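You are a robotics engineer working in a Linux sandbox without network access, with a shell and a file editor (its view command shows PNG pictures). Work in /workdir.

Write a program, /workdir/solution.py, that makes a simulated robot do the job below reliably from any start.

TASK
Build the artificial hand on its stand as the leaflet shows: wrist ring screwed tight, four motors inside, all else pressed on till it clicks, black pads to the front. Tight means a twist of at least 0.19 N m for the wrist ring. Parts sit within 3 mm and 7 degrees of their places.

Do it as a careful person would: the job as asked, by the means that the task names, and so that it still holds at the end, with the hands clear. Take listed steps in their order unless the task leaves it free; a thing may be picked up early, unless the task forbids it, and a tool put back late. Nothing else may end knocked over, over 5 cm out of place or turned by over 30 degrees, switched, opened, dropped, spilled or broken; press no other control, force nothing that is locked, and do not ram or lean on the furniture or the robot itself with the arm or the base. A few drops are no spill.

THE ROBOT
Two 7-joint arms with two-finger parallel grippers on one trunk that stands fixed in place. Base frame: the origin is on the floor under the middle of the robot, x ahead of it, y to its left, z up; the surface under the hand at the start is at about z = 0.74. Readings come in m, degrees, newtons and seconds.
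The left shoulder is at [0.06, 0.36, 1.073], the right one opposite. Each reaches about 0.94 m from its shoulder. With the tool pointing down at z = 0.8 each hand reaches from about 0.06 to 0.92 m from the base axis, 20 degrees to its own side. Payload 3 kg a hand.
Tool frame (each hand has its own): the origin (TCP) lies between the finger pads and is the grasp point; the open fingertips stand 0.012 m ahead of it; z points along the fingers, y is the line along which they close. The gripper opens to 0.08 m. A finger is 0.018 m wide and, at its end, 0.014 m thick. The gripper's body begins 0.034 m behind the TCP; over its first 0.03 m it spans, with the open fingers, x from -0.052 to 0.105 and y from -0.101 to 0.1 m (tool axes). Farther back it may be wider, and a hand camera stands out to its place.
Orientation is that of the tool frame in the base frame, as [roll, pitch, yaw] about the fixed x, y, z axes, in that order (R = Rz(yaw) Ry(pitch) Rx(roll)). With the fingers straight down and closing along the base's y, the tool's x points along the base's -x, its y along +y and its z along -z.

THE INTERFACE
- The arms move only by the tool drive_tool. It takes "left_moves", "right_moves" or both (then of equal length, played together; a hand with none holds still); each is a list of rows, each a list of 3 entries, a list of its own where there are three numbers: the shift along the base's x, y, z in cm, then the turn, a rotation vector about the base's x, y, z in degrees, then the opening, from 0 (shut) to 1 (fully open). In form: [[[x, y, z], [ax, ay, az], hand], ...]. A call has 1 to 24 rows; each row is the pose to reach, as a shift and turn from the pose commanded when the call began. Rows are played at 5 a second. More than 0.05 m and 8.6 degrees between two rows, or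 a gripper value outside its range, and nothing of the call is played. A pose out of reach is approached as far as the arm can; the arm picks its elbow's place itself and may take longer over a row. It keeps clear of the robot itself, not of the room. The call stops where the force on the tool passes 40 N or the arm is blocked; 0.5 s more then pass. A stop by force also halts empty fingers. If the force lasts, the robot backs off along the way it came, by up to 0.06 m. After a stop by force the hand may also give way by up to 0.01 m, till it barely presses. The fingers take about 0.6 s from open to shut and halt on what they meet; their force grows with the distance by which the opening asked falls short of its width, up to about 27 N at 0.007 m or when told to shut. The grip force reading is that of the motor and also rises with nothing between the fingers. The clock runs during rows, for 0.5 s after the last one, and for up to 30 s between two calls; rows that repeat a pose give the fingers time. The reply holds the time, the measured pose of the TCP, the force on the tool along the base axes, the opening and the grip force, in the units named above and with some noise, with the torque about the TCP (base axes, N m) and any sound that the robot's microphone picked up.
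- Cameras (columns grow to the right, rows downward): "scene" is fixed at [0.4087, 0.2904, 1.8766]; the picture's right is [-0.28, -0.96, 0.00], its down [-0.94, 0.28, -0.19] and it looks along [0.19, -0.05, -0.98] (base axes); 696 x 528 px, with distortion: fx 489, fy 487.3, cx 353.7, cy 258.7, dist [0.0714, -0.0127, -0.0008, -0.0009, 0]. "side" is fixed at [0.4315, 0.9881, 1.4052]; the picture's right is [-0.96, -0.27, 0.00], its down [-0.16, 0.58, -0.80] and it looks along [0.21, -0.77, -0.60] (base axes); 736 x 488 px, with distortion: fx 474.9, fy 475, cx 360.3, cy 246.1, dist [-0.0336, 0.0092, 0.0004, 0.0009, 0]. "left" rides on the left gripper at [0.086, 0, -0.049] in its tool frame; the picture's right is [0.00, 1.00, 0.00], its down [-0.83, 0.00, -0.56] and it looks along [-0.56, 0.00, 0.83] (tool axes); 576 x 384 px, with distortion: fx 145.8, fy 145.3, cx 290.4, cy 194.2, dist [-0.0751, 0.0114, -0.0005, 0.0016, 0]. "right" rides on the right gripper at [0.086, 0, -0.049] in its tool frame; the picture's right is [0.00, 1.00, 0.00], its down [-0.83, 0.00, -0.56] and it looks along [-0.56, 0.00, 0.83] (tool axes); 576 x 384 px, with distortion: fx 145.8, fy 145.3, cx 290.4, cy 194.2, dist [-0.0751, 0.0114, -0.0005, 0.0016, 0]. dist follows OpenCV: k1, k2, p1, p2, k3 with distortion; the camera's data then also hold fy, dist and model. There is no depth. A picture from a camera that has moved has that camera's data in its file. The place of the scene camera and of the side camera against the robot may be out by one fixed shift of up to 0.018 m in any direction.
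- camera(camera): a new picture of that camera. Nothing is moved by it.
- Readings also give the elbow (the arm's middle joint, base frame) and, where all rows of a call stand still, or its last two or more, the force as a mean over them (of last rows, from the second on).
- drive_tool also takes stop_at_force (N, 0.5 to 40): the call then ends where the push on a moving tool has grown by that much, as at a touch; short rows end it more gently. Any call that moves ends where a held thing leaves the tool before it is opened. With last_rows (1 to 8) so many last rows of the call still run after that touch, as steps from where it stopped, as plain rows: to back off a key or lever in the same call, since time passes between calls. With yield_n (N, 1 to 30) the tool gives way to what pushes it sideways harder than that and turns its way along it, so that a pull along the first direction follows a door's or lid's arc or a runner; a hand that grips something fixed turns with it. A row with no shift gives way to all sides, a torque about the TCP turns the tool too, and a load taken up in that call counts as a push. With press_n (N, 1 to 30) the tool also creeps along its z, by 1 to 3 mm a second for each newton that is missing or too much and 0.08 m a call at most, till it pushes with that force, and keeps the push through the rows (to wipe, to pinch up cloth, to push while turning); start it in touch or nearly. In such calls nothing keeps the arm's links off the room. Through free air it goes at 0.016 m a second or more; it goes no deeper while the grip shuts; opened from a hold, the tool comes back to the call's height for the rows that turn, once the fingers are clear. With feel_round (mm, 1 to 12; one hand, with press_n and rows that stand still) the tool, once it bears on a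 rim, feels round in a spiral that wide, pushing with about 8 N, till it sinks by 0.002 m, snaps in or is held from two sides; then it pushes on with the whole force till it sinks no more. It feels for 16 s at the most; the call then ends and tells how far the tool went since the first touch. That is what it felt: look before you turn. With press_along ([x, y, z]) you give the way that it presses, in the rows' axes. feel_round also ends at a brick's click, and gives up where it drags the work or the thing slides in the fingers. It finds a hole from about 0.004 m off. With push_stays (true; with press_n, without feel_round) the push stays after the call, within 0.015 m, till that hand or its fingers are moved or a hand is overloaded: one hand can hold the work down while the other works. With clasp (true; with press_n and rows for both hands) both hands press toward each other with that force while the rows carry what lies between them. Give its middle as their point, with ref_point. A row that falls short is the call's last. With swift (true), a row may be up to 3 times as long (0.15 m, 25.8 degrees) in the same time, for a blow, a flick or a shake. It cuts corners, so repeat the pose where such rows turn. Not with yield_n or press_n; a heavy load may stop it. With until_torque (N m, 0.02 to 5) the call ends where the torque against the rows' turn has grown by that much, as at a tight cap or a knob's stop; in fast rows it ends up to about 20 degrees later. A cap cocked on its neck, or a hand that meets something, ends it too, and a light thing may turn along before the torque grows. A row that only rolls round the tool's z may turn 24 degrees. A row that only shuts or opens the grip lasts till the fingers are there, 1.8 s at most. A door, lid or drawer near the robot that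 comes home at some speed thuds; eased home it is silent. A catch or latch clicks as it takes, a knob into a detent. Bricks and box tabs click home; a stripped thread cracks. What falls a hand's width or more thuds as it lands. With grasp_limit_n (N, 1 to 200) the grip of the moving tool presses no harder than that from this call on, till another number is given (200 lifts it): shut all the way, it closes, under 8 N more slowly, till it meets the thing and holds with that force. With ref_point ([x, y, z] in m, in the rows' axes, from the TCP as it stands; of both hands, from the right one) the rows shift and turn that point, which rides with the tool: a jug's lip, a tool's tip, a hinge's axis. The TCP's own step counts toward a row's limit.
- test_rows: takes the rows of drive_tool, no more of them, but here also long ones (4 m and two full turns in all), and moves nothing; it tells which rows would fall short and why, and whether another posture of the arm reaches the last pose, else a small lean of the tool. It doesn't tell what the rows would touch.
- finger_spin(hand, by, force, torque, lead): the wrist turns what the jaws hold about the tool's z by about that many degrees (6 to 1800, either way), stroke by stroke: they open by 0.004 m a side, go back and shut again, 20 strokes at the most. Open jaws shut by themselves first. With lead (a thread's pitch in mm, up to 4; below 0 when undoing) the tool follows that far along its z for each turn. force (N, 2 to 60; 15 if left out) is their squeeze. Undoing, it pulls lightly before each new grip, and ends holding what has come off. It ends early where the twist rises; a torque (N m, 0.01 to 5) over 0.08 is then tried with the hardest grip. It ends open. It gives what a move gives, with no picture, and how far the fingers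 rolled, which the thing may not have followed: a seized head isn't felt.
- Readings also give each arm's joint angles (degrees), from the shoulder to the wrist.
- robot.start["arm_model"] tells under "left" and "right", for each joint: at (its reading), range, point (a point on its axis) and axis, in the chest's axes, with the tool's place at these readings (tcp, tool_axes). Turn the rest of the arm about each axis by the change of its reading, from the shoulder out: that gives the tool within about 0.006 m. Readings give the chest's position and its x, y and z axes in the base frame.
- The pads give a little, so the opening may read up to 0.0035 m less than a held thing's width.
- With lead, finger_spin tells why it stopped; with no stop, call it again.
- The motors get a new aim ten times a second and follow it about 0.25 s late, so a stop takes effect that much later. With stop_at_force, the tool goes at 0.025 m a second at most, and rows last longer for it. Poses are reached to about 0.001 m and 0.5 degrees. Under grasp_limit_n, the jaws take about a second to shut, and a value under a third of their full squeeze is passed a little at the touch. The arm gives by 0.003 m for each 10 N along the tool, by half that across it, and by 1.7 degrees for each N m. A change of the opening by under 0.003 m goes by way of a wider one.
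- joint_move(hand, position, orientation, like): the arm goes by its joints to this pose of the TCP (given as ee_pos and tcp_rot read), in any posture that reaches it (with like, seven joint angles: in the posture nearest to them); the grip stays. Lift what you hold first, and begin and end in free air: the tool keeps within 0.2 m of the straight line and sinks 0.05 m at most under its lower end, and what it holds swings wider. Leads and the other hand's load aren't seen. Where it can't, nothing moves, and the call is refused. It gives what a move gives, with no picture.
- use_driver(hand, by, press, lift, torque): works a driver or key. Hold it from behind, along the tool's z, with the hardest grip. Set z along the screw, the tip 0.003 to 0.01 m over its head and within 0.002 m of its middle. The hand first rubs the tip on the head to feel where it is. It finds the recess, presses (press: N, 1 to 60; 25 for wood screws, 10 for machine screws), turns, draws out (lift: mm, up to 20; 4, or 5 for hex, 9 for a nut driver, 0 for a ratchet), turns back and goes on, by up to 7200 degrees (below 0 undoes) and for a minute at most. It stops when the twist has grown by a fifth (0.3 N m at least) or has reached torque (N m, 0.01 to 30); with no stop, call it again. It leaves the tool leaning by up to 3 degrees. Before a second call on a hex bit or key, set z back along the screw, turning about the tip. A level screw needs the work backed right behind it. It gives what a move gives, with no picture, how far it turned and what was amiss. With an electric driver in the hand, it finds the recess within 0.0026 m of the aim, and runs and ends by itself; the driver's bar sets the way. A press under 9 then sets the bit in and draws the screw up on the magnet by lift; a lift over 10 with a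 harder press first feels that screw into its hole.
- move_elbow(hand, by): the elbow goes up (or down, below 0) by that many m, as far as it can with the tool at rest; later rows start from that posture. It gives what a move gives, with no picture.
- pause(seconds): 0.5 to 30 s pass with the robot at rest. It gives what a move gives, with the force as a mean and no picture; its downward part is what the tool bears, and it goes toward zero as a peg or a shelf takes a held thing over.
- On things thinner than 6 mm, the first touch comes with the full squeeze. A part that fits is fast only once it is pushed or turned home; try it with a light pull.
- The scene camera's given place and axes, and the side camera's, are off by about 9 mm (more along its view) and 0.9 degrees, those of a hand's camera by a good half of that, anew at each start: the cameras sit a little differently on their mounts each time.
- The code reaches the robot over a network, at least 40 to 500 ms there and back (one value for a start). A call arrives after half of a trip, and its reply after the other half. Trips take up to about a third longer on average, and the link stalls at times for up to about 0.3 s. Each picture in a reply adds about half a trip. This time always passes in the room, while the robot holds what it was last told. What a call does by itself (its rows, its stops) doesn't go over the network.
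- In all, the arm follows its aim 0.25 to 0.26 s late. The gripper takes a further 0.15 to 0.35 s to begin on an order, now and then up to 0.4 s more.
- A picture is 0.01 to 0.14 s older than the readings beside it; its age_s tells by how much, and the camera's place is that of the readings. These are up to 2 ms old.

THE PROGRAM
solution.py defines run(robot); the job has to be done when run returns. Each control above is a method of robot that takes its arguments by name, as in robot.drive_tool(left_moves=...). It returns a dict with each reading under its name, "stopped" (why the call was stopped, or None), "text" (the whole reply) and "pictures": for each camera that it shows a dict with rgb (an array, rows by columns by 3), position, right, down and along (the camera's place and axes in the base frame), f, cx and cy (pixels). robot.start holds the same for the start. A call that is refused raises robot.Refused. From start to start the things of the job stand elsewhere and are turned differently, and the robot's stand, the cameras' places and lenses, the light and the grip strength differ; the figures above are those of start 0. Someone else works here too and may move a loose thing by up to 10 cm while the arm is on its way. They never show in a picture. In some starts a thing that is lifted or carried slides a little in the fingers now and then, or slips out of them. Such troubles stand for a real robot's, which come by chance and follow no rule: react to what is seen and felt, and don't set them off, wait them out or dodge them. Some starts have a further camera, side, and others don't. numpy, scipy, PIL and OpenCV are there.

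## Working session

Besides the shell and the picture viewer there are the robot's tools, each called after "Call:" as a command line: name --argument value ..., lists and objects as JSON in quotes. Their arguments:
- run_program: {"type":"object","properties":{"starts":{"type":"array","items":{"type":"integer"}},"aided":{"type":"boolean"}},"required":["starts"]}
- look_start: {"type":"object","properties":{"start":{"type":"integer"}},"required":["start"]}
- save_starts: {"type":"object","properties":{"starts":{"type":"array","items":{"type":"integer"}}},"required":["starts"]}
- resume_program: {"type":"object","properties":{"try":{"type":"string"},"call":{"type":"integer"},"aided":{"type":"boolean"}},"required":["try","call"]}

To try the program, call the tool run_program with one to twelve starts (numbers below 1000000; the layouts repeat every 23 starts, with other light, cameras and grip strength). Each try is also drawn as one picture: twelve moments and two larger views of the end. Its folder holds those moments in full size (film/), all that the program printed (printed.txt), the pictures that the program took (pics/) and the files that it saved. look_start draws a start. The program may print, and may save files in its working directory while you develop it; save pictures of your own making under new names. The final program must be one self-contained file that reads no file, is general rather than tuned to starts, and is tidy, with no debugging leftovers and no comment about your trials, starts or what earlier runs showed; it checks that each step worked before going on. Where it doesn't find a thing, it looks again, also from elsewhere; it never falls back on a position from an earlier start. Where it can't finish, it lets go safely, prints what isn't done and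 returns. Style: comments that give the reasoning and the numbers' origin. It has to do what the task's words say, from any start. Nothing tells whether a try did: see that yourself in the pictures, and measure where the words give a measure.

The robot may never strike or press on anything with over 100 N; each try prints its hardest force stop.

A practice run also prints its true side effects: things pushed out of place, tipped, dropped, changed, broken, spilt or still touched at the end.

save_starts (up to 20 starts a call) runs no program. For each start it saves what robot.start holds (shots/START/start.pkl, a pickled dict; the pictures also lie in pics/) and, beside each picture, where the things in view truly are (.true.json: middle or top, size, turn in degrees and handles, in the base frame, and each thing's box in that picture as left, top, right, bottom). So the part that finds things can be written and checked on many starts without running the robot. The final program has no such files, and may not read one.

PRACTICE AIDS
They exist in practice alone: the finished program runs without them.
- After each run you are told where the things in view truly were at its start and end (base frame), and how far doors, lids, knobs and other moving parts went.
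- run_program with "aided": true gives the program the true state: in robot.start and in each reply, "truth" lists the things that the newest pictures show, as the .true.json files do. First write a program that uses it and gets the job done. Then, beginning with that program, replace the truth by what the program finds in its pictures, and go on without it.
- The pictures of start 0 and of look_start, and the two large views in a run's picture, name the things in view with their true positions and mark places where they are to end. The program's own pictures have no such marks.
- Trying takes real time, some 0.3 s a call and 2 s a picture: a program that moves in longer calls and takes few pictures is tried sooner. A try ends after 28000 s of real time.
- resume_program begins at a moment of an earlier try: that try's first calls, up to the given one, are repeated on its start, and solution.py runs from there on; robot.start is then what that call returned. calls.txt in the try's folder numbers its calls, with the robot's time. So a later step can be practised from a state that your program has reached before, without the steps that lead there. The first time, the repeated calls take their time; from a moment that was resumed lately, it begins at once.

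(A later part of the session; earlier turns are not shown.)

```bash
cd /workdir; cat src/70_job.py
```

```text
# ------------------------------------------------------------------------------------------
# Looking and moving
# ------------------------------------------------------------------------------------------

# Tool poses (x, y, heading, tilt) from which the hand cameras see every place within reach from
# several sides: a near row and a far row looking away from the robot, and a row looking back.
SURVEY = {
    'right': [(0.60, -0.31, -20, 0), (0.60, -0.13, 20, 0), (0.60, 0.05, -20, 0), (0.70, 0.02, -85, -10),
              (0.74, -0.13, -25, 5), (0.74, -0.31, 25, 5),
              (0.76, -0.31, 100, -10), (0.79, -0.26, 160, -20), (0.79, -0.06, 190, -20)],
    'left': [(0.60, 0.62, 20, 0), (0.60, 0.44, -20, 0), (0.60, 0.26, 20, 0), (0.60, 0.10, -20, 0), (0.72, 0.03, 60, -5),
             (0.74, 0.13, 10, 5), (0.74, 0.28, -25, 5), (0.74, 0.44, 25, 5), (0.74, 0.62, -25, 5), (0.76, 0.62, -130, -15),
             (0.79, 0.44, -175, -20), (0.79, 0.26, -160, -20), (0.79, 0.08, -190, -20), (0.77, 0.22, -90, -5)]}
SURVEY_HEIGHT = TABLE + 0.135  # the fingertips pass 48 mm over the tallest part


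class Worker:
    """Moves the arms about, one at a time, and keeps the scene up to date."""

    def __init__(self, robot):
        self.link = Link(robot)
        self.arms = [Arm(self.link, side) for side in ('left', 'right')]
        self.cameras = {arm: Camera(arm) for arm in self.arms}
        self.scene = Scene()
        self.planner = Planner(self.scene, self.arms)
        self.out = list(self.arms)  # the arms that aren't parked
        self.move = None  # the move whose part is in the hand
        self.lost = []  # where parts were last known to be before they went missing

    def check(self, reply):
        """Raises Trouble if a call was cut short, or if the part is no longer in the hand."""
        move = self.move
        if move and move.arm.width < max(move.width - 6 * MM, move.width / 2):
            self.lost.append(np.r_[move.arm.pose[:2, 3], TABLE + 0.02])
            self.move = None
            raise Trouble(f'the {move.thing.kind.name} slipped out')
        if reply['stopped']:
            raise Trouble(reply['stopped'])

    def travel(self, arm, goal, settle=2):
        for other in [other for other in self.out if other is not arm]:
            self.park(other)
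        self.out, self.planner.working = [arm], arm
        self.follow(arm, goal, settle)

    def follow(self, arm, goal, settle):
        load = self.move and carry(self.move.held, self.move.thing.shape.wire(5 * MM))
        self.check(arm.play(self.planner.room().route(arm, goal, load), settle))
        if distance(arm.pose, goal) > 10 * MM or angle_between(arm.pose, goal) > 4:
            raise Trouble(f'the {arm.side} arm fell short')

    def park(self, arm):
        """Beside the table, where the hand is out of the other arm's way."""
        self.follow(arm, tool_pose((0.38, np.sign(arm.shoulder[1]) * 0.48, 1.05), 0), 0)
        self.out.remove(arm)

    def pictures(self, viewpoints):
        views = []
        for arm, tool in viewpoints:
            arm.opening = WIDEST
            try:
                self.travel(arm, tool)
                views.append(self.cameras[arm].shoot())
            except Trouble as trouble:
                print(f'A picture is left out: {trouble}')
        return views

    def survey(self, aside=0):
        room, viewpoints = self.planner.room(), []
        for arm in self.arms[::-1]:
            tools = np.array([tool_pose((x, y + aside, SURVEY_HEIGHT), *turn) for x, y, *turn in SURVEY[arm.side]])
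            tools[:, 2, 3] += np.maximum(room.lift(tools, np.vstack([BODY, finger_points(WIDEST)]), 12) + 14 * MM, 0)
            viewpoints += [(arm, tool) for tool in tools]
        return self.pictures(viewpoints)

    def look_at(self, point, count, back=0.1, height=0.08):
        return self.pictures(self.planner.viewpoints(point, count, back, height))

    def notice(self, views):
        self.lost += [thing.middle for thing in self.scene.drop_moved(views)]

    def take_stock(self):
        """Finds the stand and all the parts, and takes a closer look at the stand."""
        cameras = list(self.cameras.values())
        for aside in (0, 0.04, -0.04):
            try:
                views = self.survey(aside)
                self.scene.take_stock(cameras, views)
            except Trouble as trouble:
                print(f'Looking again: {trouble}')
            if self.scene.of_kind('stand'):
                break
        else:
            raise Trouble('the stand was not found')
        self.notice(views)
        stand, = self.scene.of_kind('stand')
        close = self.look_at(stand.middle, 4, 0.14, 0.07)
        stand.views += close
        self.scene.face_stand(stand)
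        self.scene.calibrate(cameras)
        self.notice(close)
        self.scene.search(close)  # from low down, what stands on its plate shows against the table
        self.find_missing()
        return stand

    def find_missing(self):
        """Looks for missing parts near where they were lost, then everywhere."""
        while self.lost:
            spot = self.lost.pop()
            for back, height in ((0.1, 0.13), (0.2, 0.13)):
                if self.scene.missing():
                    self.search(self.look_at(spot, 4, back, height))
        for aside in (0.04, -0.04):
            if self.scene.missing():
                self.search(self.survey(aside))
        self.lost.clear()
        self.inspect()

    def search(self, views):
        self.notice(views)
        self.scene.search(views)

    def inspect(self):
        """Whatever could be taken for something else, or be turned another way, is found anew from close by."""
        doubtful = sorted((thing for thing in self.scene.loose if thing.doubtful), key=lambda thing: thing.middle[1])
        if doubtful:
            views = [view for thing in doubtful for view in self.look_at(thing.middle, 3, 0.09, 0.06)]
            self.scene.things = [thing for thing in self.scene.things if thing not in doubtful]
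            self.scene.search(views + list({id(view): view for thing in doubtful for view in thing.views}.values()))
            for thing in self.scene.things:
                thing.doubtful = False


# ------------------------------------------------------------------------------------------
# Handling the parts
# ------------------------------------------------------------------------------------------

TOUCH = 3  # N; the force reading is noisy by about half a newton
STRAIGHT_DOWN = [0, 0, -1]


class Builder(Worker):
    def pick(self, move):
        """Takes the part up, unless a close look shows it so far off that the move must be planned anew."""
        arm, thing, planned = move.arm, move.thing, move.pick
        thing.failures.append((arm, planned))
        hover = max(thing.top + 0.024 - planned[2, 3], 0.025)  # the fingertips' corners reach 15 mm past the TCP
        arm.opening = move.pick_opening
        self.travel(arm, raised(planned, hover))
        self.confirm(thing, self.cameras[arm].shoot())
        if distance(planned, move.pick) > 3 * MM or angle_between(planned, move.pick) > 6:
            thing.failures.pop()
            return False
        arm.go(raised(move.pick, hover - 0.008))
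        arm.go(move.pick, 0.005, stop_at_force=TOUCH + 1)
        blocked = arm.pose[2, 3] > move.pick[2, 3] + 3 * MM
        x, _, z = (inverse(arm.pose) @ move.pick)[:3, 3]  # the arm's own error; along y the fingers centre the part
        if not blocked:
            arm.set_fingers(0)
            if move.skew is not None:  # the part swings into line once its foot is off the table
                arm.go(raised(arm.pose, 8 * MM), 0.004)
        if blocked or abs(arm.width - move.width) > 4 * MM:
            arm.set_fingers(move.pick_opening)
            arm.go(raised(arm.pose, hover), 0.02)
            self.lose(thing)
            raise Trouble(f'the fingers did not close on the {thing.kind.name} as meant')
        move.held = shift(x, 0, z) @ move.held
        self.scene.things.remove(thing)
        self.move = move
        self.check(arm.go(raised(arm.pose, 0.026), 0.013))  # clear of a rack's pegs
        return True

    def lose(self, thing):
        if thing in self.scene.things:
            self.scene.things.remove(thing)
            self.lost.append(thing.middle)

    def confirm(self, thing, view):
        """Checks in a close picture that a part is still where it was, and corrects its pose."""
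        item, = self.scene.evidence([view], thing)
        steps = itertools.product(*[np.arange(-12, 13, 3) * MM] * 2, [0], [0], [0], np.radians([-15, 0, 15]))
        poses = np.array([moved_about(thing.pose, thing.middle, np.array(step)) for step in steps])
        poses = np.r_[thing.pose[None], poses[np.argsort(-item.gain(thing.kind, poses, 2)[0])[:5]]]
        pose, support = refit(item, thing.kind, poses, self.scene.others(thing), reaches=(4, 3, 2, 2),
                              spread=(3, 3, 0, 0, 0, 6))
        thing.pose = min(pose @ thing.kind.twins, key=lambda twin: angle_between(twin, thing.pose))
        self.notice([view])
        if support < 0.25 or thing not in self.scene.things:
            self.lose(thing)
            raise Trouble(f'the {thing.kind.name} is not where it was')

    def regard_held(self):
        """Finds how far the part has slid between the pads.

        One picture can't tell a slide down from one sideways, so it is taken to have followed its weight.
        """
        move = self.move
        item, = self.scene.evidence([self.cameras[move.arm].shoot()])
        tool = item.view.tool
        slides = np.array([0, -6, -3, 3, 6, 9, 12, 15])[:, None] * MM * unit(tool[2, :3] * [-1, 0, -1])
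        pose, _ = refit(item, move.thing.kind, tool @ frame(place=slides) @ move.held, self.scene.things,
                        axes=tool[:3, :3], spread=(0.3, 0.5, 0.7, 0.3, 0.3, 0.3), reaches=(3, 2, 2))
        move.held = inverse(tool) @ pose

    def has_room(self, move):
        """Whether the hand can still bring the part to its goal as it holds it now."""
        room = self.planner.room()
        costs, openings = room.rate(move.put[None], np.array([move.width]), np.array([move.span]))
        return np.isfinite(costs + room.reach_costs(move.arm, move.put[None]))[0]

    def let_go(self, rise):
        """Opens, rises clear and enters the part in the scene at its goal."""
        move, self.move = self.move, None
        move.thing.pose, move.thing.failures, move.thing.views = move.goal, [], []
        self.scene.things.append(move.thing)
        move.arm.set_fingers(move.put_opening)
        move.arm.go(raised(move.arm.pose, rise), 0.015)

    def set_down(self):
        move = self.move
        arm, planned = move.arm, move.held
        self.planner.shunned.append(move.goal[:3, 3])
        self.travel(arm, raised(move.put, 0.025))
        self.regard_held()
        if not self.has_room(move):
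            move.held = planned
        arm.go(raised(move.put, 0.012))
        reply = arm.go(raised(move.put, -4 * MM), 0.003, stop_at_force=TOUCH - 1)
        self.check({**reply, 'stopped': None})
        arm.go(raised(arm.pose, max(arm.push - 1, 0) * 0.3 * MM))  # the arm gives 0.3 mm for each newton
        self.let_go(max(move.thing.shape.radius, 0.03))
        self.planner.shunned.pop()
        move.thing.cleared = move.cost < NO_WAY_ON
        if lay_flat(move.thing.kind, move.goal)[1] > 1:  # it was let go leaning
            self.lose(move.thing)

    def lower_onto(self, step):
        """Brings the part over its place and down till it touches. Returns the tool's pose once it is home."""
        move = self.move
        arm, planned = move.arm, move.put
        self.travel(arm, raised(move.put, step.depth + 0.011))
        self.regard_held()
        if (distance(move.put, planned) > 3 * MM or angle_between(move.put, planned) > 4) and not self.has_room(move):
            raise Trouble(f'the {step.kind.name} has shifted too far in the fingers')
        home = move.put
        self.check(arm.go(raised(home, step.depth + 0.004)))
        self.check({**arm.go(raised(home, -1 * MM), 0.004, stop_at_force=TOUCH), 'stopped': None})
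        return home

    def press(self, force, **options):
        self.check({**self.move.arm.stay(4, press_n=force, press_along=STRAIGHT_DOWN, **options), 'stopped': None})

    def press_on(self, step):
        """Puts the part in the hand into its place; all but the motors click in there, at about 8 N."""
        arm, latches = self.move.arm, step.kind.name != 'motor'
        for _ in range(2):
            self.link.sound = None
            home = self.lower_onto(step)
            if arm.pose[2, 3] > home[2, 3] + 4 * MM:
                self.press(5, feel_round=4)
            if arm.pose[2, 3] < home[2, 3] + 5 * MM and np.linalg.norm((arm.pose - home)[:2, 3]) < 6 * MM:
                for force in (10, 16, 22) if latches else (4,):
                    if self.link.sound != 'snap':
                        self.press(force)
                if self.link.sound == 'snap' if latches else abs(arm.pose[2, 3] - home[2, 3]) < 4 * MM:
                    return self.let_go(0.03)
            self.check(arm.go(raised(arm.pose, home[2, 3] + step.depth + 0.008 - arm.pose[2, 3]), 0.008))
        raise Trouble(f'the {step.kind.name} did not go home')

    def screw_on(self, step):
        """Sets the ring on the thread, which begins 15 mm above its place, and spins it tight."""
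        move = self.move
        arm = move.arm
        home = self.lower_onto(step)
        for options in ({}, {'feel_round': 3}):
            if arm.pose[2, 3] > home[2, 3] + 10 * MM:
                self.press(4, **options)
        if arm.pose[2, 3] > home[2, 3] + 17 * MM:
            self.check(arm.go(raised(arm.pose, home[2, 3] + step.depth + 0.008 - arm.pose[2, 3]), 0.008))
            raise Trouble('the wrist ring did not find the thread')
        for _ in range(4):  # 0.3 N m leaves a good margin over the 0.19 that is asked for
            reply = self.link.call('finger_spin', hand=arm.side, by=1500, lead=2, torque=0.3, force=15)
            if reply['stopped']:
                break
        move.put_opening = 0.07
        self.let_go(0.05)
        views = self.look_at(move.thing.middle, 2, 0.11, 0.06)
        pose = max((fit_outline(RING, raised(move.goal, height * MM), views, self.scene.others(move.thing), (1, 1, 3, 1, 1, 0))
                    for height in range(0, 16, 3)), key=lambda result: result[1])[0]
        if 'twist' not in str(reply['stopped']) or distance(pose, move.goal) > 2 * MM:
            move.thing.pose = pose
            raise Trouble('the wrist ring is not tight')

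    def put_aside(self, place):
        """After trouble: sets the part in the hand down on a free spot."""
        move = self.move
        picks = np.full((len(self.arms), 1, len(move.thing.kind.grips.costs)), np.inf)
        picks[self.arms.index(move.arm), 0, move.grip] = 0
        move.thing.pose = move.arm.pose @ move.held
        other = self.planner.staging(move.thing, place, self.scene.things, picks=(picks, np.zeros(picks.shape[1:])))
        if other is None:
            raise Trouble(f'there is no place to set the {move.thing.kind.name} down')
        move.goal, move.put_opening, move.cost, failures = other.goal, other.put_opening, other.cost, move.thing.failures
        self.set_down()
        move.thing.failures = failures


class Job(Builder):
    def __init__(self, robot):
        super().__init__(robot)
        self.steps, self.done = leaflet_steps(range(4)), 0
        self.origin = None  # the palm's frame on the stand

    def run(self):
        stand = self.take_stock()
        self.origin = stand.pose @ PALM_ON_STAND
        # Far fingers first: the hand leans towards its shoulder, over the places that are still free.
        shoulder = min((arm.shoulder for arm in self.arms), key=lambda point: np.linalg.norm(point - stand.middle))
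        self.steps = leaflet_steps(range(4)[::-1 if (stand.middle - shoulder) @ stand.pose[:3, 0] > 0 else 1])
        for step in self.steps:
            self.carry_out(step)
            self.done += 1

    def carry_out(self, step):
        """Works at a step till it is done. After trouble it clears the hand, looks again and plans anew."""
        place, troubles = self.origin @ step.place, 0
        for _ in range(40):
            try:
                if self.move:
                    self.put_aside(place)
                if self.lost or not self.candidates(step):
                    self.find_missing()
                move, final = self.next_move(step, place)
                if not self.pick(move):
                    continue
                if not final:
                    self.set_down()
                    continue
                (self.screw_on if step.kind.name == 'wrist ring' else self.press_on)(step)
                move.thing.built = True
                return
            except Trouble as trouble:
                print(f'{step.kind.name}: {trouble}')
                troubles += 1
                if troubles == 7:
                    break
        raise Trouble(f'the {step.kind.name} could not be fitted')

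    def candidates(self, step):
        return [thing for thing in self.scene.loose if thing.kind is step.kind]

    def outlook(self, thing):
        """A part's place, and the things that will stand about when its turn comes; of like parts, the last one's."""
        if thing.kind is self.steps[self.done].kind:
            return self.origin @ self.steps[self.done].place, self.scene.others(thing)
        last = max(k for k, step in enumerate(self.steps) if step.kind is thing.kind)
        coming = [Thing(step.kind, self.origin @ step.place) for step in self.steps[self.done:last]]
        return self.origin @ self.steps[last].place, coming + [other for other in self.scene.things if other not in self.scene.loose]

    def in_the_way(self, thing):
        """Whether a part must be moved now: the spinning fingers would hit it, or the built hand will shut it in."""
        if self.done == 0:
            points = carry(inverse(self.origin) @ thing.pose, thing.kind.skin[0])
            if ((np.linalg.norm(points[:, :2], axis=1) < 0.062) & (points[:, 2] > -0.03)).any():
                return True
        if not thing.cleared:
            picks = self.planner.picks(thing, Room(self.scene.floor, self.outlook(thing)[1]))[0]
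            thing.cleared = (picks.min(1) + thing.kind.grips.costs).min() < 5
        return not thing.cleared

    def next_move(self, step, place):
        """The move to make next, and whether it ends in the step's place."""
        for thing in sorted(self.scene.loose, key=lambda thing: -thing.top):
            if thing.kind is not step.kind and self.in_the_way(thing):
                move = self.staging(thing) or self.unblocking([thing]) or self.skewed_staging(thing)
                if move:
                    return move, False
                thing.cleared = True
        things = self.candidates(step)
        if not things:
            raise Trouble('none is to be found')
        move = cheapest(self.planner.direct(thing, place) for thing in things)
        if move:
            return move, True
        move = (cheapest(map(self.staging, things), NO_WAY_ON) or self.unblocking(things, place)
                or cheapest(map(self.skewed_staging, things), NO_WAY_ON))
        if move is None:
            raise Trouble('no way to grip it was found')
        return move, False

    def staging(self, thing, avoided=()):
        return self.planner.staging(thing, *self.outlook(thing), avoided)

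    def skewed_staging(self, thing, avoided=()):
        return self.planner.skewed_staging(thing, *self.outlook(thing), avoided)

    def unblocking(self, things, place=None):
        """A move of a neighbour that keeps the hand from some like parts, or from their place."""
        def freedom(*gone):
            """Of the two, fetching and fitting, how many are possible once some neighbours are gone."""
            fetched = any(np.isfinite(self.planner.picks(thing, self.planner.room(thing, *gone))[0].min()) for thing in things)
            fitted = place is None or np.isfinite(self.planner.fits(things[0].kind, place, self.planner.room(*things, *gone))[0].min())
            return int(fetched) + int(fitted)

        def gap(other):
            return min(np.linalg.norm((other.middle - point)[:2]) for point in points)

        points = [thing.middle for thing in things] + ([] if place is None else [place[:3, 3]])
        near = [other for other in self.scene.loose if other not in things and gap(other) < NEIGHBOURHOOD]
        if freedom(*near) > freedom():
            for other in sorted(near, key=lambda other: (-freedom(other), gap(other))):
                move = self.staging(other, points) or self.skewed_staging(other, points)
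                if move:
                    return move
        return None

    def finish(self):
        """Puts down whatever is still in the hand, and takes both hands away."""
        try:
            if self.move:
                self.put_aside(self.origin)
        except Trouble as trouble:
            print(f'Letting go where the part is: {trouble}')
        try:
            if self.move:
                arm = self.move.arm
                arm.go(raised(arm.pose, TABLE + 0.015 - arm.pose[2, 3]), 0.005, stop_at_force=TOUCH)
                self.let_go(0.05)
            for arm in list(self.out):
                self.park(arm)
        except Trouble as trouble:
            print(f'The hands could not be taken away: {trouble}')


def run(robot):
    job = Job(robot)
    try:
        job.run()
    except Trouble as trouble:
        print(f'Giving up: {trouble}')
    job.finish()
    left = [step.kind.name for step in job.steps[job.done:]]
    print('Not done: ' + ', '.join(left) if left else 'The hand is built.')
```

```bash
cd /workdir; ls dev runs | head -120; cat dev/rec.py; cat dev/build.py; cat dev/tr.sh; cat dev/slides.py
```

```text
dev:
__pycache__
bench.py
build.py
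cache
cal.pkl
cal.py
calls.py
col.pkl
data.py
det.log
det.py
ex.py
fit2.py
fitall.py
fitshape.py
geo.py
k1.log
k2.log
kin.py
lib.py
load.py
models.py
mon.log
rec.py
replay.py
run.py
sheet.py
show.py
slides.py
sol.py
survey.py
t.py
t2.py
tr.sh
x0left.npy
x0right.npy
x3left.npy
x3right.npy

runs:
017_start1
017_start2
018_start0
018_start10
018_start11
018_start12
018_start3
018_start4
018_start5
018_start6
018_start7
018_start8
018_start9
019_start13
019_start14
019_start15
019_start16
019_start17
019_start18
019_start19
019_start20
019_start21
019_start22
020_start2
021_start2
022_start2
023_start27
023_start28
023_start33
024_start15
025_start13
026_start26
026_start29
026_start32
026_start36
026_start38
026_start40
026_start41
026_start46
import pickle, time as _time, traceback as _tb
_T=open('trace.txt','w'); _S={'n':0,'r':None,'truth':[]}
def tr(*a):
    print('%4d %6.1f'%(_S['n'],(_S['r'] or {}).get('time',0)),*a,file=_T,flush=True)
def _slim(r):
    r=dict(r)
    if r.get('pictures'): r['pictures']={k:{**p,'rgb':cv2.imencode('.png',p['rgb'])[1]} for k,p in r['pictures'].items()}
    return r
class Recorder:
    def __init__(s,robot):
        s.r=robot; s.start=robot.start; s.Refused=robot.Refused; s.f=open('log.pkl','wb')
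        pickle.dump(('start',{},robot.start),s.f)
    def __getattr__(s,name):
        def call(**k):
            r=getattr(s.r,name)(**k); _S['n']+=1; pickle.dump((name,k,_slim(r)),s.f); s.f.flush()
            if 'left_ee_pos' in r: _S['r']=r
            if r.get('truth'): _S['truth']=r['truth']
            opts={a:b for a,b in k.items() if 'moves' not in a and a!='press_along'}
            if name!='camera' and (opts or r.get('stopped') or r.get('heard') or any('reach' in x for x in r)):
                h=k.get('hand') or ('left' if 'left_moves' in k else 'right')
                tr('      .',name[:5],opts,'pos',(np.array(r[h+'_ee_pos'])*1e3).round(1),'F',r[h+'_ft_force'],r.get(h+'_mean force',''),'w %.1f'%(r[h+'_width']*1e3),str(r.get('stopped'))[-60:],r.get('heard',''),[(x,r[x]) for x in r if 'reach' in x or 'went' in x or 'rolled' in x])
            return r
        return call
_TN={'finger motor':'motor','hand palm':'palm','thumb end':'thumb tip'}
def _true(kind,pose):
    c=[t for t in _S['truth'] if _TN.get(t['name'],t['name'])==kind.name]
    if not c: return ''
    m=carry(pose,kind.shape.middle[None])[0]; t=min(c,key=lambda t:np.linalg.norm(m-t['centre']))
    return 'est-true %s yaw %.1f tilt %.1f/%s'%(((m-t['centre'])*1e3).round(1),wrap(np.degrees(np.arctan2(pose[1,0],pose[0,0]))-t['yaw']),np.degrees(np.arccos(pose[2,2].clip(-1,1))),t['tilt'])
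def _vec(M): return np.round(np.r_[M[:3,3]*1e3,np.degrees(rotation_vector(M[:3,:3]))],1)
def _desc(m):
    f=lambda T:'%.0f/%.0f'%(lean_and_heading(T)[1],np.degrees(np.linalg.norm(lean_and_heading(T)[0])))
    return f"{m.arm.side[0]} {m.thing.kind.name} {m.thing.middle.round(3)} z{np.degrees(np.arccos(m.thing.pose[2,2].clip(-1,1))):.0f} pick {f(m.pick)} o{(m.pick_opening-m.width)*1e3:.0f} put {f(m.put)} o{(m.put_opening-m.width)*1e3:.0f} tcp{(inverse(m.held)[:3,3]*1e3).round()} w{m.width*1e3:.0f} c{m.cost:.1f}{'' if m.skew is None else ' SKEW'+str(np.degrees(rotation_vector(m.skew[:3,:3])).round())} -> {m.goal[:3,3].round(3)}"
def _wrap(cls,name,after=None,before=None):
    f=getattr(cls,name)
    def g(s,*a,**k):
        b=before(s,*a) if before else None
        try: r=f(s,*a,**k)
        except Trouble as t: tr('   !!',name,t); raise
        if after:
            try: after(s,r,b,*a)
            except Exception: tr(_tb.format_exc())
        return r
    setattr(cls,name,g)
def _state(s,tag):
    sc=s.scene; pickle.dump(dict(tag=tag,n=_S['n'],err=[c.error for c in s.cameras.values()],col=[c.table_colour for c in s.cameras.values()],things=[(t.kind.name,t.pose,t.built) for t in sc.things[1:]],leaf=(sc.things[0].shape.pieces[0]/MM,sc.things[0].pose),**({'maps':(sc.beyond,sc.top,sc.floor)} if tag=='stock' else {})),_ST); _ST.flush()
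_ST=open('states.pkl','wb')
np.set_printoptions(suppress=True,linewidth=250)
_wrap(Job,'next_move',lambda s,r,b,*a:(tr('MOVE' if r[1] else 'STAGE',_desc(r[0])),_state(s,'move')))
_wrap(Worker,'take_stock',lambda s,r,b:(tr('stock',_vec(r.pose),'missing',[k.name for k in s.scene.missing()]),_state(s,'stock')))
_wrap(Builder,'confirm',lambda s,r,b,t,v:tr('   confirm moved',_vec(inverse(b)@t.pose),_true(t.kind,t.pose)),lambda s,t,v:t.pose)
_wrap(Builder,'pick',lambda s,r,b,m:tr('   picked w %.1f'%(m.arm.width*1e3)))
_wrap(Builder,'regard_held',lambda s,r,b:tr('   held moved',_vec(inverse(b)@s.move.held),_true(s.move.thing.kind,s.move.arm.pose@s.move.held),'| plan',_true(s.move.thing.kind,s.move.arm.pose@b)),lambda s:s.move.held)
_wrap(Builder,'lower_onto',lambda s,r,b,st:tr('   touch - home',((s.move.arm.pose-r)[:3,3]*1e3).round(1),'home',(r[:3,3]*1e3).round(1)))
_wrap(Builder,'let_go',lambda s,r,b,*a:tr('   let go',_true(b.thing.kind,b.goal)),lambda s,*a:s.move)
_wrap(Scene,'drop_moved',lambda s,r,b,*a:r and tr('   moved:',[(t.kind.name,t.middle.round(3)) for t in r]))
_wrap(Scene,'search',lambda s,r,b,*a:tr('   search found',[(t.kind.name,t.middle.round(3).tolist(),'?'*int(t.doubtful)) for t in s.things if t not in b][:4],'missing',[k.name for k in s.missing()]),lambda s,*a:list(s.things))
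for _n in('press_on','screw_on','set_down','put_aside'): _wrap(Builder,_n)
def recorded(f):
    def g(robot):
        t=_time.time(); c=_time.process_time()
        try: f(Recorder(robot))
        except Exception: print(_tb.format_exc())
        print('real s',round(_time.time()-t),'cpu',round(_time.process_time()-c),'robot s',_S['r']['time'],'calls',_S['n'])
    return g
import glob,sys
parts=sorted(glob.glob('/workdir/src/[0-9]*.py'))
src='\n\n'.join(open(p).read() for p in parts)
open('/workdir/dev/sol.py','w').write(src)
if len(sys.argv)>1:
    if sys.argv[1]!='final': src+='\n\n'+open('/workdir/dev/rec.py').read()+'\n\n'+(open(sys.argv[1]).read() if sys.argv[1]!='rec' else '')+'\nrun=recorded(run)\n'
    open('/workdir/solution.py','w').write(src)
#!/bin/bash
sed -e 's/ose now lies on the row.s line, as far along as the tool got/TOUCH/; s/the left tool went since the first touch/went/; s/the right tool went since the first touch/went/; s/; the commanded pose is now the measured one//; s/stop_at_force/sf/; s/ None//g; s/ \[\]//g; s/      \. drive//; s/est-true/E/g; s/  */ /g' /workdir/runs/$1*/trace.txt | cut -c1-200
from data import *
for path in sorted(p for a in sys.argv[1:] for p in glob.glob(f'/workdir/runs/{a}*')):
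    try: L=log(path)
    except Exception as e: continue
    rd=L[0][2]; prev={}; cnt=0
    for i,(n,k,r) in enumerate(L):
        if 'left_ee_pos' in r: rd=r
        if not r.get('truth'): continue
        for h in ('left','right'):
            if rd[h+'_gripper_force']<10 or rd[h+'_width']<0.005: prev.pop(h,None); continue
            T=frame(Rotation.from_euler('xyz', rd[h+'_tcp_rot'], degrees=True).as_matrix(), rd[h+'_ee_pos'])
            cs=[(carry(inverse(T),np.array([t['centre']]))[0]*1e3,t) for t in r['truth']]; c,t=min(cs,key=lambda x:np.linalg.norm(x[0]-[0,0,8]))
            if np.linalg.norm(c)<45:
                cnt+=1; lean=np.degrees(np.linalg.norm(lean_and_heading(T)[0]))
                if h in prev and prev[h][3]==t['name'] and (np.abs(c-prev[h][0]).max()>1.8 or abs(t['tilt']-prev[h][1])>2.5+abs(lean-prev[h][2])): print(path[-12:],i,n[:5],{a:b for a,b in k.items() if 'moves' not in a and 'along' not in a},h,t['name'],prev[h][0].round(1),prev[h][1],'->',c.round(1),t['tilt'],'tool lean %.0f'%lean,str(r.get('stopped'))[:60])
                prev[h]=(c,t['tilt'],lean,t['name'])
    print(path[-12:],cnt)
```

```bash
cd /workdir/dev; cat kin.py; cat run.py; cat calls.py; cat replay.py
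```

```text
"planner test with a robot that only has kinematics"
from det import *
import traceback
class Fake:
    Refused=Replay.Refused
    def __init__(s,start): s.start=start; s.r=dict(start); s.t=0; s.calls=0
    def drive_tool(s,**k):
        side='left' if 'left_moves' in k else 'right'; a=s.job.arms[side=='right']; rows=k[side+'_moves']; P=a.pose
        Q=np.array([frame(rotation(np.radians(r[1]))@P[:3,:3],P[:3,3]+np.array(r[0])/100) for r in rows]); A=np.concatenate([P[None],Q])
        assert distance(A[1:],A[:-1]).max()<0.0501 and angle_between(A[1:],A[:-1]).max()<8.6 and len(rows)<=24,(distance(A[1:],A[:-1]).max(),angle_between(A[1:],A[:-1]).max())
        s.t+=0.2*len(rows)+0.9; s.calls+=1; s.top=max(getattr(s,'top',0),Q[:,2,3].max()*(s.job.move is not None))
        s.r=dict(s.r); s.r.update({side+'_ee_pos':Q[-1,:3,3].tolist(),side+'_tcp_rot':Rotation.from_matrix(Q[-1,:3,:3]).as_euler('xyz',degrees=True).tolist(),side+'_joint angles':np.degrees(a.solve(Q[-1:])[0][0]).tolist(),'stopped':None,side+'_width':max(rows[-1][2]*0.08,s.job.width)})
        return s.r
class NoView:
    def aim(s,t): return t
def desc(m):
    f=lambda T:'%.0f/%.0f'%(lean_and_heading(T)[1],np.degrees(np.linalg.norm(lean_and_heading(T)[0])))
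    return f"{m.arm.side[0]} {m.thing.kind.name} {m.thing.middle[:2].round(2)} z{np.degrees(np.arccos(m.thing.pose[2,2].clip(-1,1))):.0f} pick {f(m.pick)} o{(m.pick_opening-m.width)*1e3:.0f} put {f(m.put)} o{(m.put_opening-m.width)*1e3:.0f} tcp{(inverse(m.held)[:3,3]*1e3).round()} w{m.width*1e3:.0f} c{m.cost:.1f}{'' if m.skew is None else ' SKEW'+str(np.degrees(rotation_vector(m.skew[:3,:3])).round())}"
class KJob(Job):
    width=0
    def take_stock(s):
        for a in s.arms: s.park(a)
        return s.scene.of_kind('stand')[0]
    def confirm(s,t,v): s.width=s.cur.width
    def regard_held(s): pass
    def find_missing(s):
        s.lost.clear()
        if s.scene.missing() and s.cur and s.cur.thing not in s.scene.things: t=s.cur.thing; t.pose=lay_flat(t.kind,t.pose)[0]; t.pose=raised(t.pose,TABLE-t.foot); s.scene.things.append(t)
    def press_on(s,step): s.lower_onto(step); s.let_go(0.03)
    screw_on=press_on
    def let_go(s,r): s.width=0; super().let_go(r)
    def next_move(s,step,place):
        m,f=super().next_move(step,place); s.cur=m; s.log.append((f,m.cost,desc(m)+('' if f else f' -> {m.goal[:2,3].round(2)} z{np.degrees(np.arccos(m.goal[2,2].clip(-1,1))):.0f}'))); return m,f
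def sim(st,verbose,tweak=None):
    link,arms,cams,V,sc=cached(st); R=Fake(link.robot.start); j=KJob(R); R.job=j; j.scene=j.planner.scene=sc; j.log=[]; j.cur=None; t0=time.time()
    for c in j.cameras.values(): c.shoot=NoView
    for k,n in sc.missing().items():
        P={1:shift(0.58,0.6,TABLE),16:shift(0.752,0.112,0.752)@about('z',177),20:shift(0.771,0.13,0.752)@about('z',115)}[st]; sc.things.append(Thing(k,P@k.rests[0]))
    if tweak: tweak(sc)
    try: j.run(); j.finish()
    except Exception: print(traceback.format_exc()[-300:])
    print(st,'done',j.done,'stagings',sum(not f for f,_,_ in j.log),'worst %.1f'%max([c for f,c,_ in j.log if f]+[0]),'robot s %.0f'%R.t,'calls',R.calls,'cpu %.0f'%(time.time()-t0),'top %.2f'%R.top,flush=True)
    for f,c,d in j.log:
        if verbose>1 or (verbose and not f): print('   ',d)
    return j
if __name__=='__main__':
    for st in map(int,sys.argv[2:]): sim(st,int(sys.argv[1]))
"loading a full run"
from data import *
def states(path):
    out=[]
    with open(path+'/states.pkl','rb') as f:
        while True:
            try: out.append(pickle.load(f))
            except (EOFError,pickle.UnpicklingError): return out
class Run:
    def __init__(s,tag):
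        s.path=sorted(glob.glob(f'/workdir/runs/{tag}*'))[0]; s.L=L=log(s.path); s.S=states(s.path)
        R=Replay(L); s.link=link=Link(R); s.arms={h:Arm(link,h) for h in('left','right')}; s.cams={h:Camera(a) for h,a in s.arms.items()}; s.V={}
        for i,(n,k,r) in enumerate(L):
            if 'left_ee_pos' in r: link.readings=r
            if n=='camera' and k['camera'] in s.cams: R.i=i; s.V[i]=s.cams[k['camera']].shoot()
        if s.S:
            for c,e,col in zip(s.cams.values(),s.S[0]['err'],s.S[0]['col']): c.error=e; c.table_colour=col
    def scene(s,n):
        c=[x for x in s.S if x['n']<=n][-1]; sc=Scene(); sc.things=[Thing(Kind('leaflet',Shape([('any',c['leaf'][0])]),rests=np.eye(4)[None]),c['leaf'][1])]
        for name,P,b in c['things']: t=Thing(KINDS[name],P); t.built=b; sc.things.append(t)
        sc.beyond,sc.top,sc.floor=s.S[0]['maps']; return sc
    def tool(s,i,h):
        r=s.L[i][2]; return frame(Rotation.from_euler('xyz', r[h+'_tcp_rot'], degrees=True).as_matrix(), r[h+'_ee_pos'])
    def crop(s,i,scale=4,box=(236,170,346,300)):
        im=s.V[i].rgb[box[1]:box[3],box[0]:box[2]]; im=cv2.resize(im,None,fx=scale,fy=scale,interpolation=cv2.INTER_CUBIC); im=np.clip(255*(im/255.)**0.7,0,255).astype(np.uint8)
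        cv2.putText(im,str(i),(2,14),0,0.5,(255,255,0),1); return im
"calls.py tag from to name: readings and the truth of the named thing per call"
from data import *
path=sorted(glob.glob(f'/workdir/runs/{sys.argv[1]}*'))[0]; L=log(path); rd=L[0][2]; h='left'
for i,(n,k,r) in enumerate(L[:int(sys.argv[3])+1]):
    if 'left_ee_pos' in r: rd=r
    h=k.get('hand') or k.get('camera') or ('left' if 'left_moves' in k else 'right')
    if i<int(sys.argv[2]) or h not in('left','right'): continue
    T=frame(Rotation.from_euler('xyz', rd[h+'_tcp_rot'], degrees=True).as_matrix(), rd[h+'_ee_pos'])
    ts=[t for t in r.get('truth') or [] if sys.argv[4] in t['name']]; t=min(ts,key=lambda t:np.linalg.norm(t['centre']-T[:3,3]),default=None)
    print(i,'%.1f'%rd['time'],n[:5],h[0],len(k.get(h+'_moves',[])),{a:b for a,b in k.items() if 'moves' not in a and 'along' not in a and a!='camera'} or '',(T[:3,3]*1e3).round(1),'%.0f/%.0f'%(lean_and_heading(T)[1],lean_of(T)),'w %.1f g %.0f'%(rd[h+'_width']*1e3,rd[h+'_gripper_force']),'F',rd[h+'_ft_force'],r.get('heard',''),(str(r.get('stopped'))[:70] if r.get('stopped') else ''),[(x,str(r[x])[:150]) for x in r if 'reach' in x] or '',t and (t['centre'],t['yaw'],t['tilt'],carry(inverse(T),np.array([t['centre']]))[0].round(4)*1e3))
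"runs the program that made a try against the try's logged replies"
import sys,os,glob,types,pickle,numpy as np
sys.path.insert(0,'/workdir/dev')
from data import log
class End(BaseException): pass
class Tape:
    class Refused(Exception): pass
    def __init__(s,L,stop=None): s.L=L; s.start=L[0][2]; s.n=0; s.stop=stop or len(L)-1
    def __getattr__(s,name):
        def call(**k):
            if s.n>=s.stop: raise End
            s.n+=1; n,kk,r=s.L[s.n]
            if n!=name: print('DIVERGED',s.n,n,name); raise End
            return r
        return call
def load(tag,own=True):
    path=sorted(glob.glob(f'/workdir/runs/{tag}*'))[0]
    src=open(path+'/solution.py' if own else '/workdir/dev/sol.py').read().split('import pickle, time as _time')[0]
    m=types.ModuleType('m'); exec(compile(src,'m','exec'),m.__dict__); return m,log(path)
def play(m,L,stop=None):
    T=m.tape=Tape(L,stop); job=m.job=m.Job(T)
    try: job.run()
    except End: pass
    except m.Trouble as t: print('trouble',t)
    return job
```

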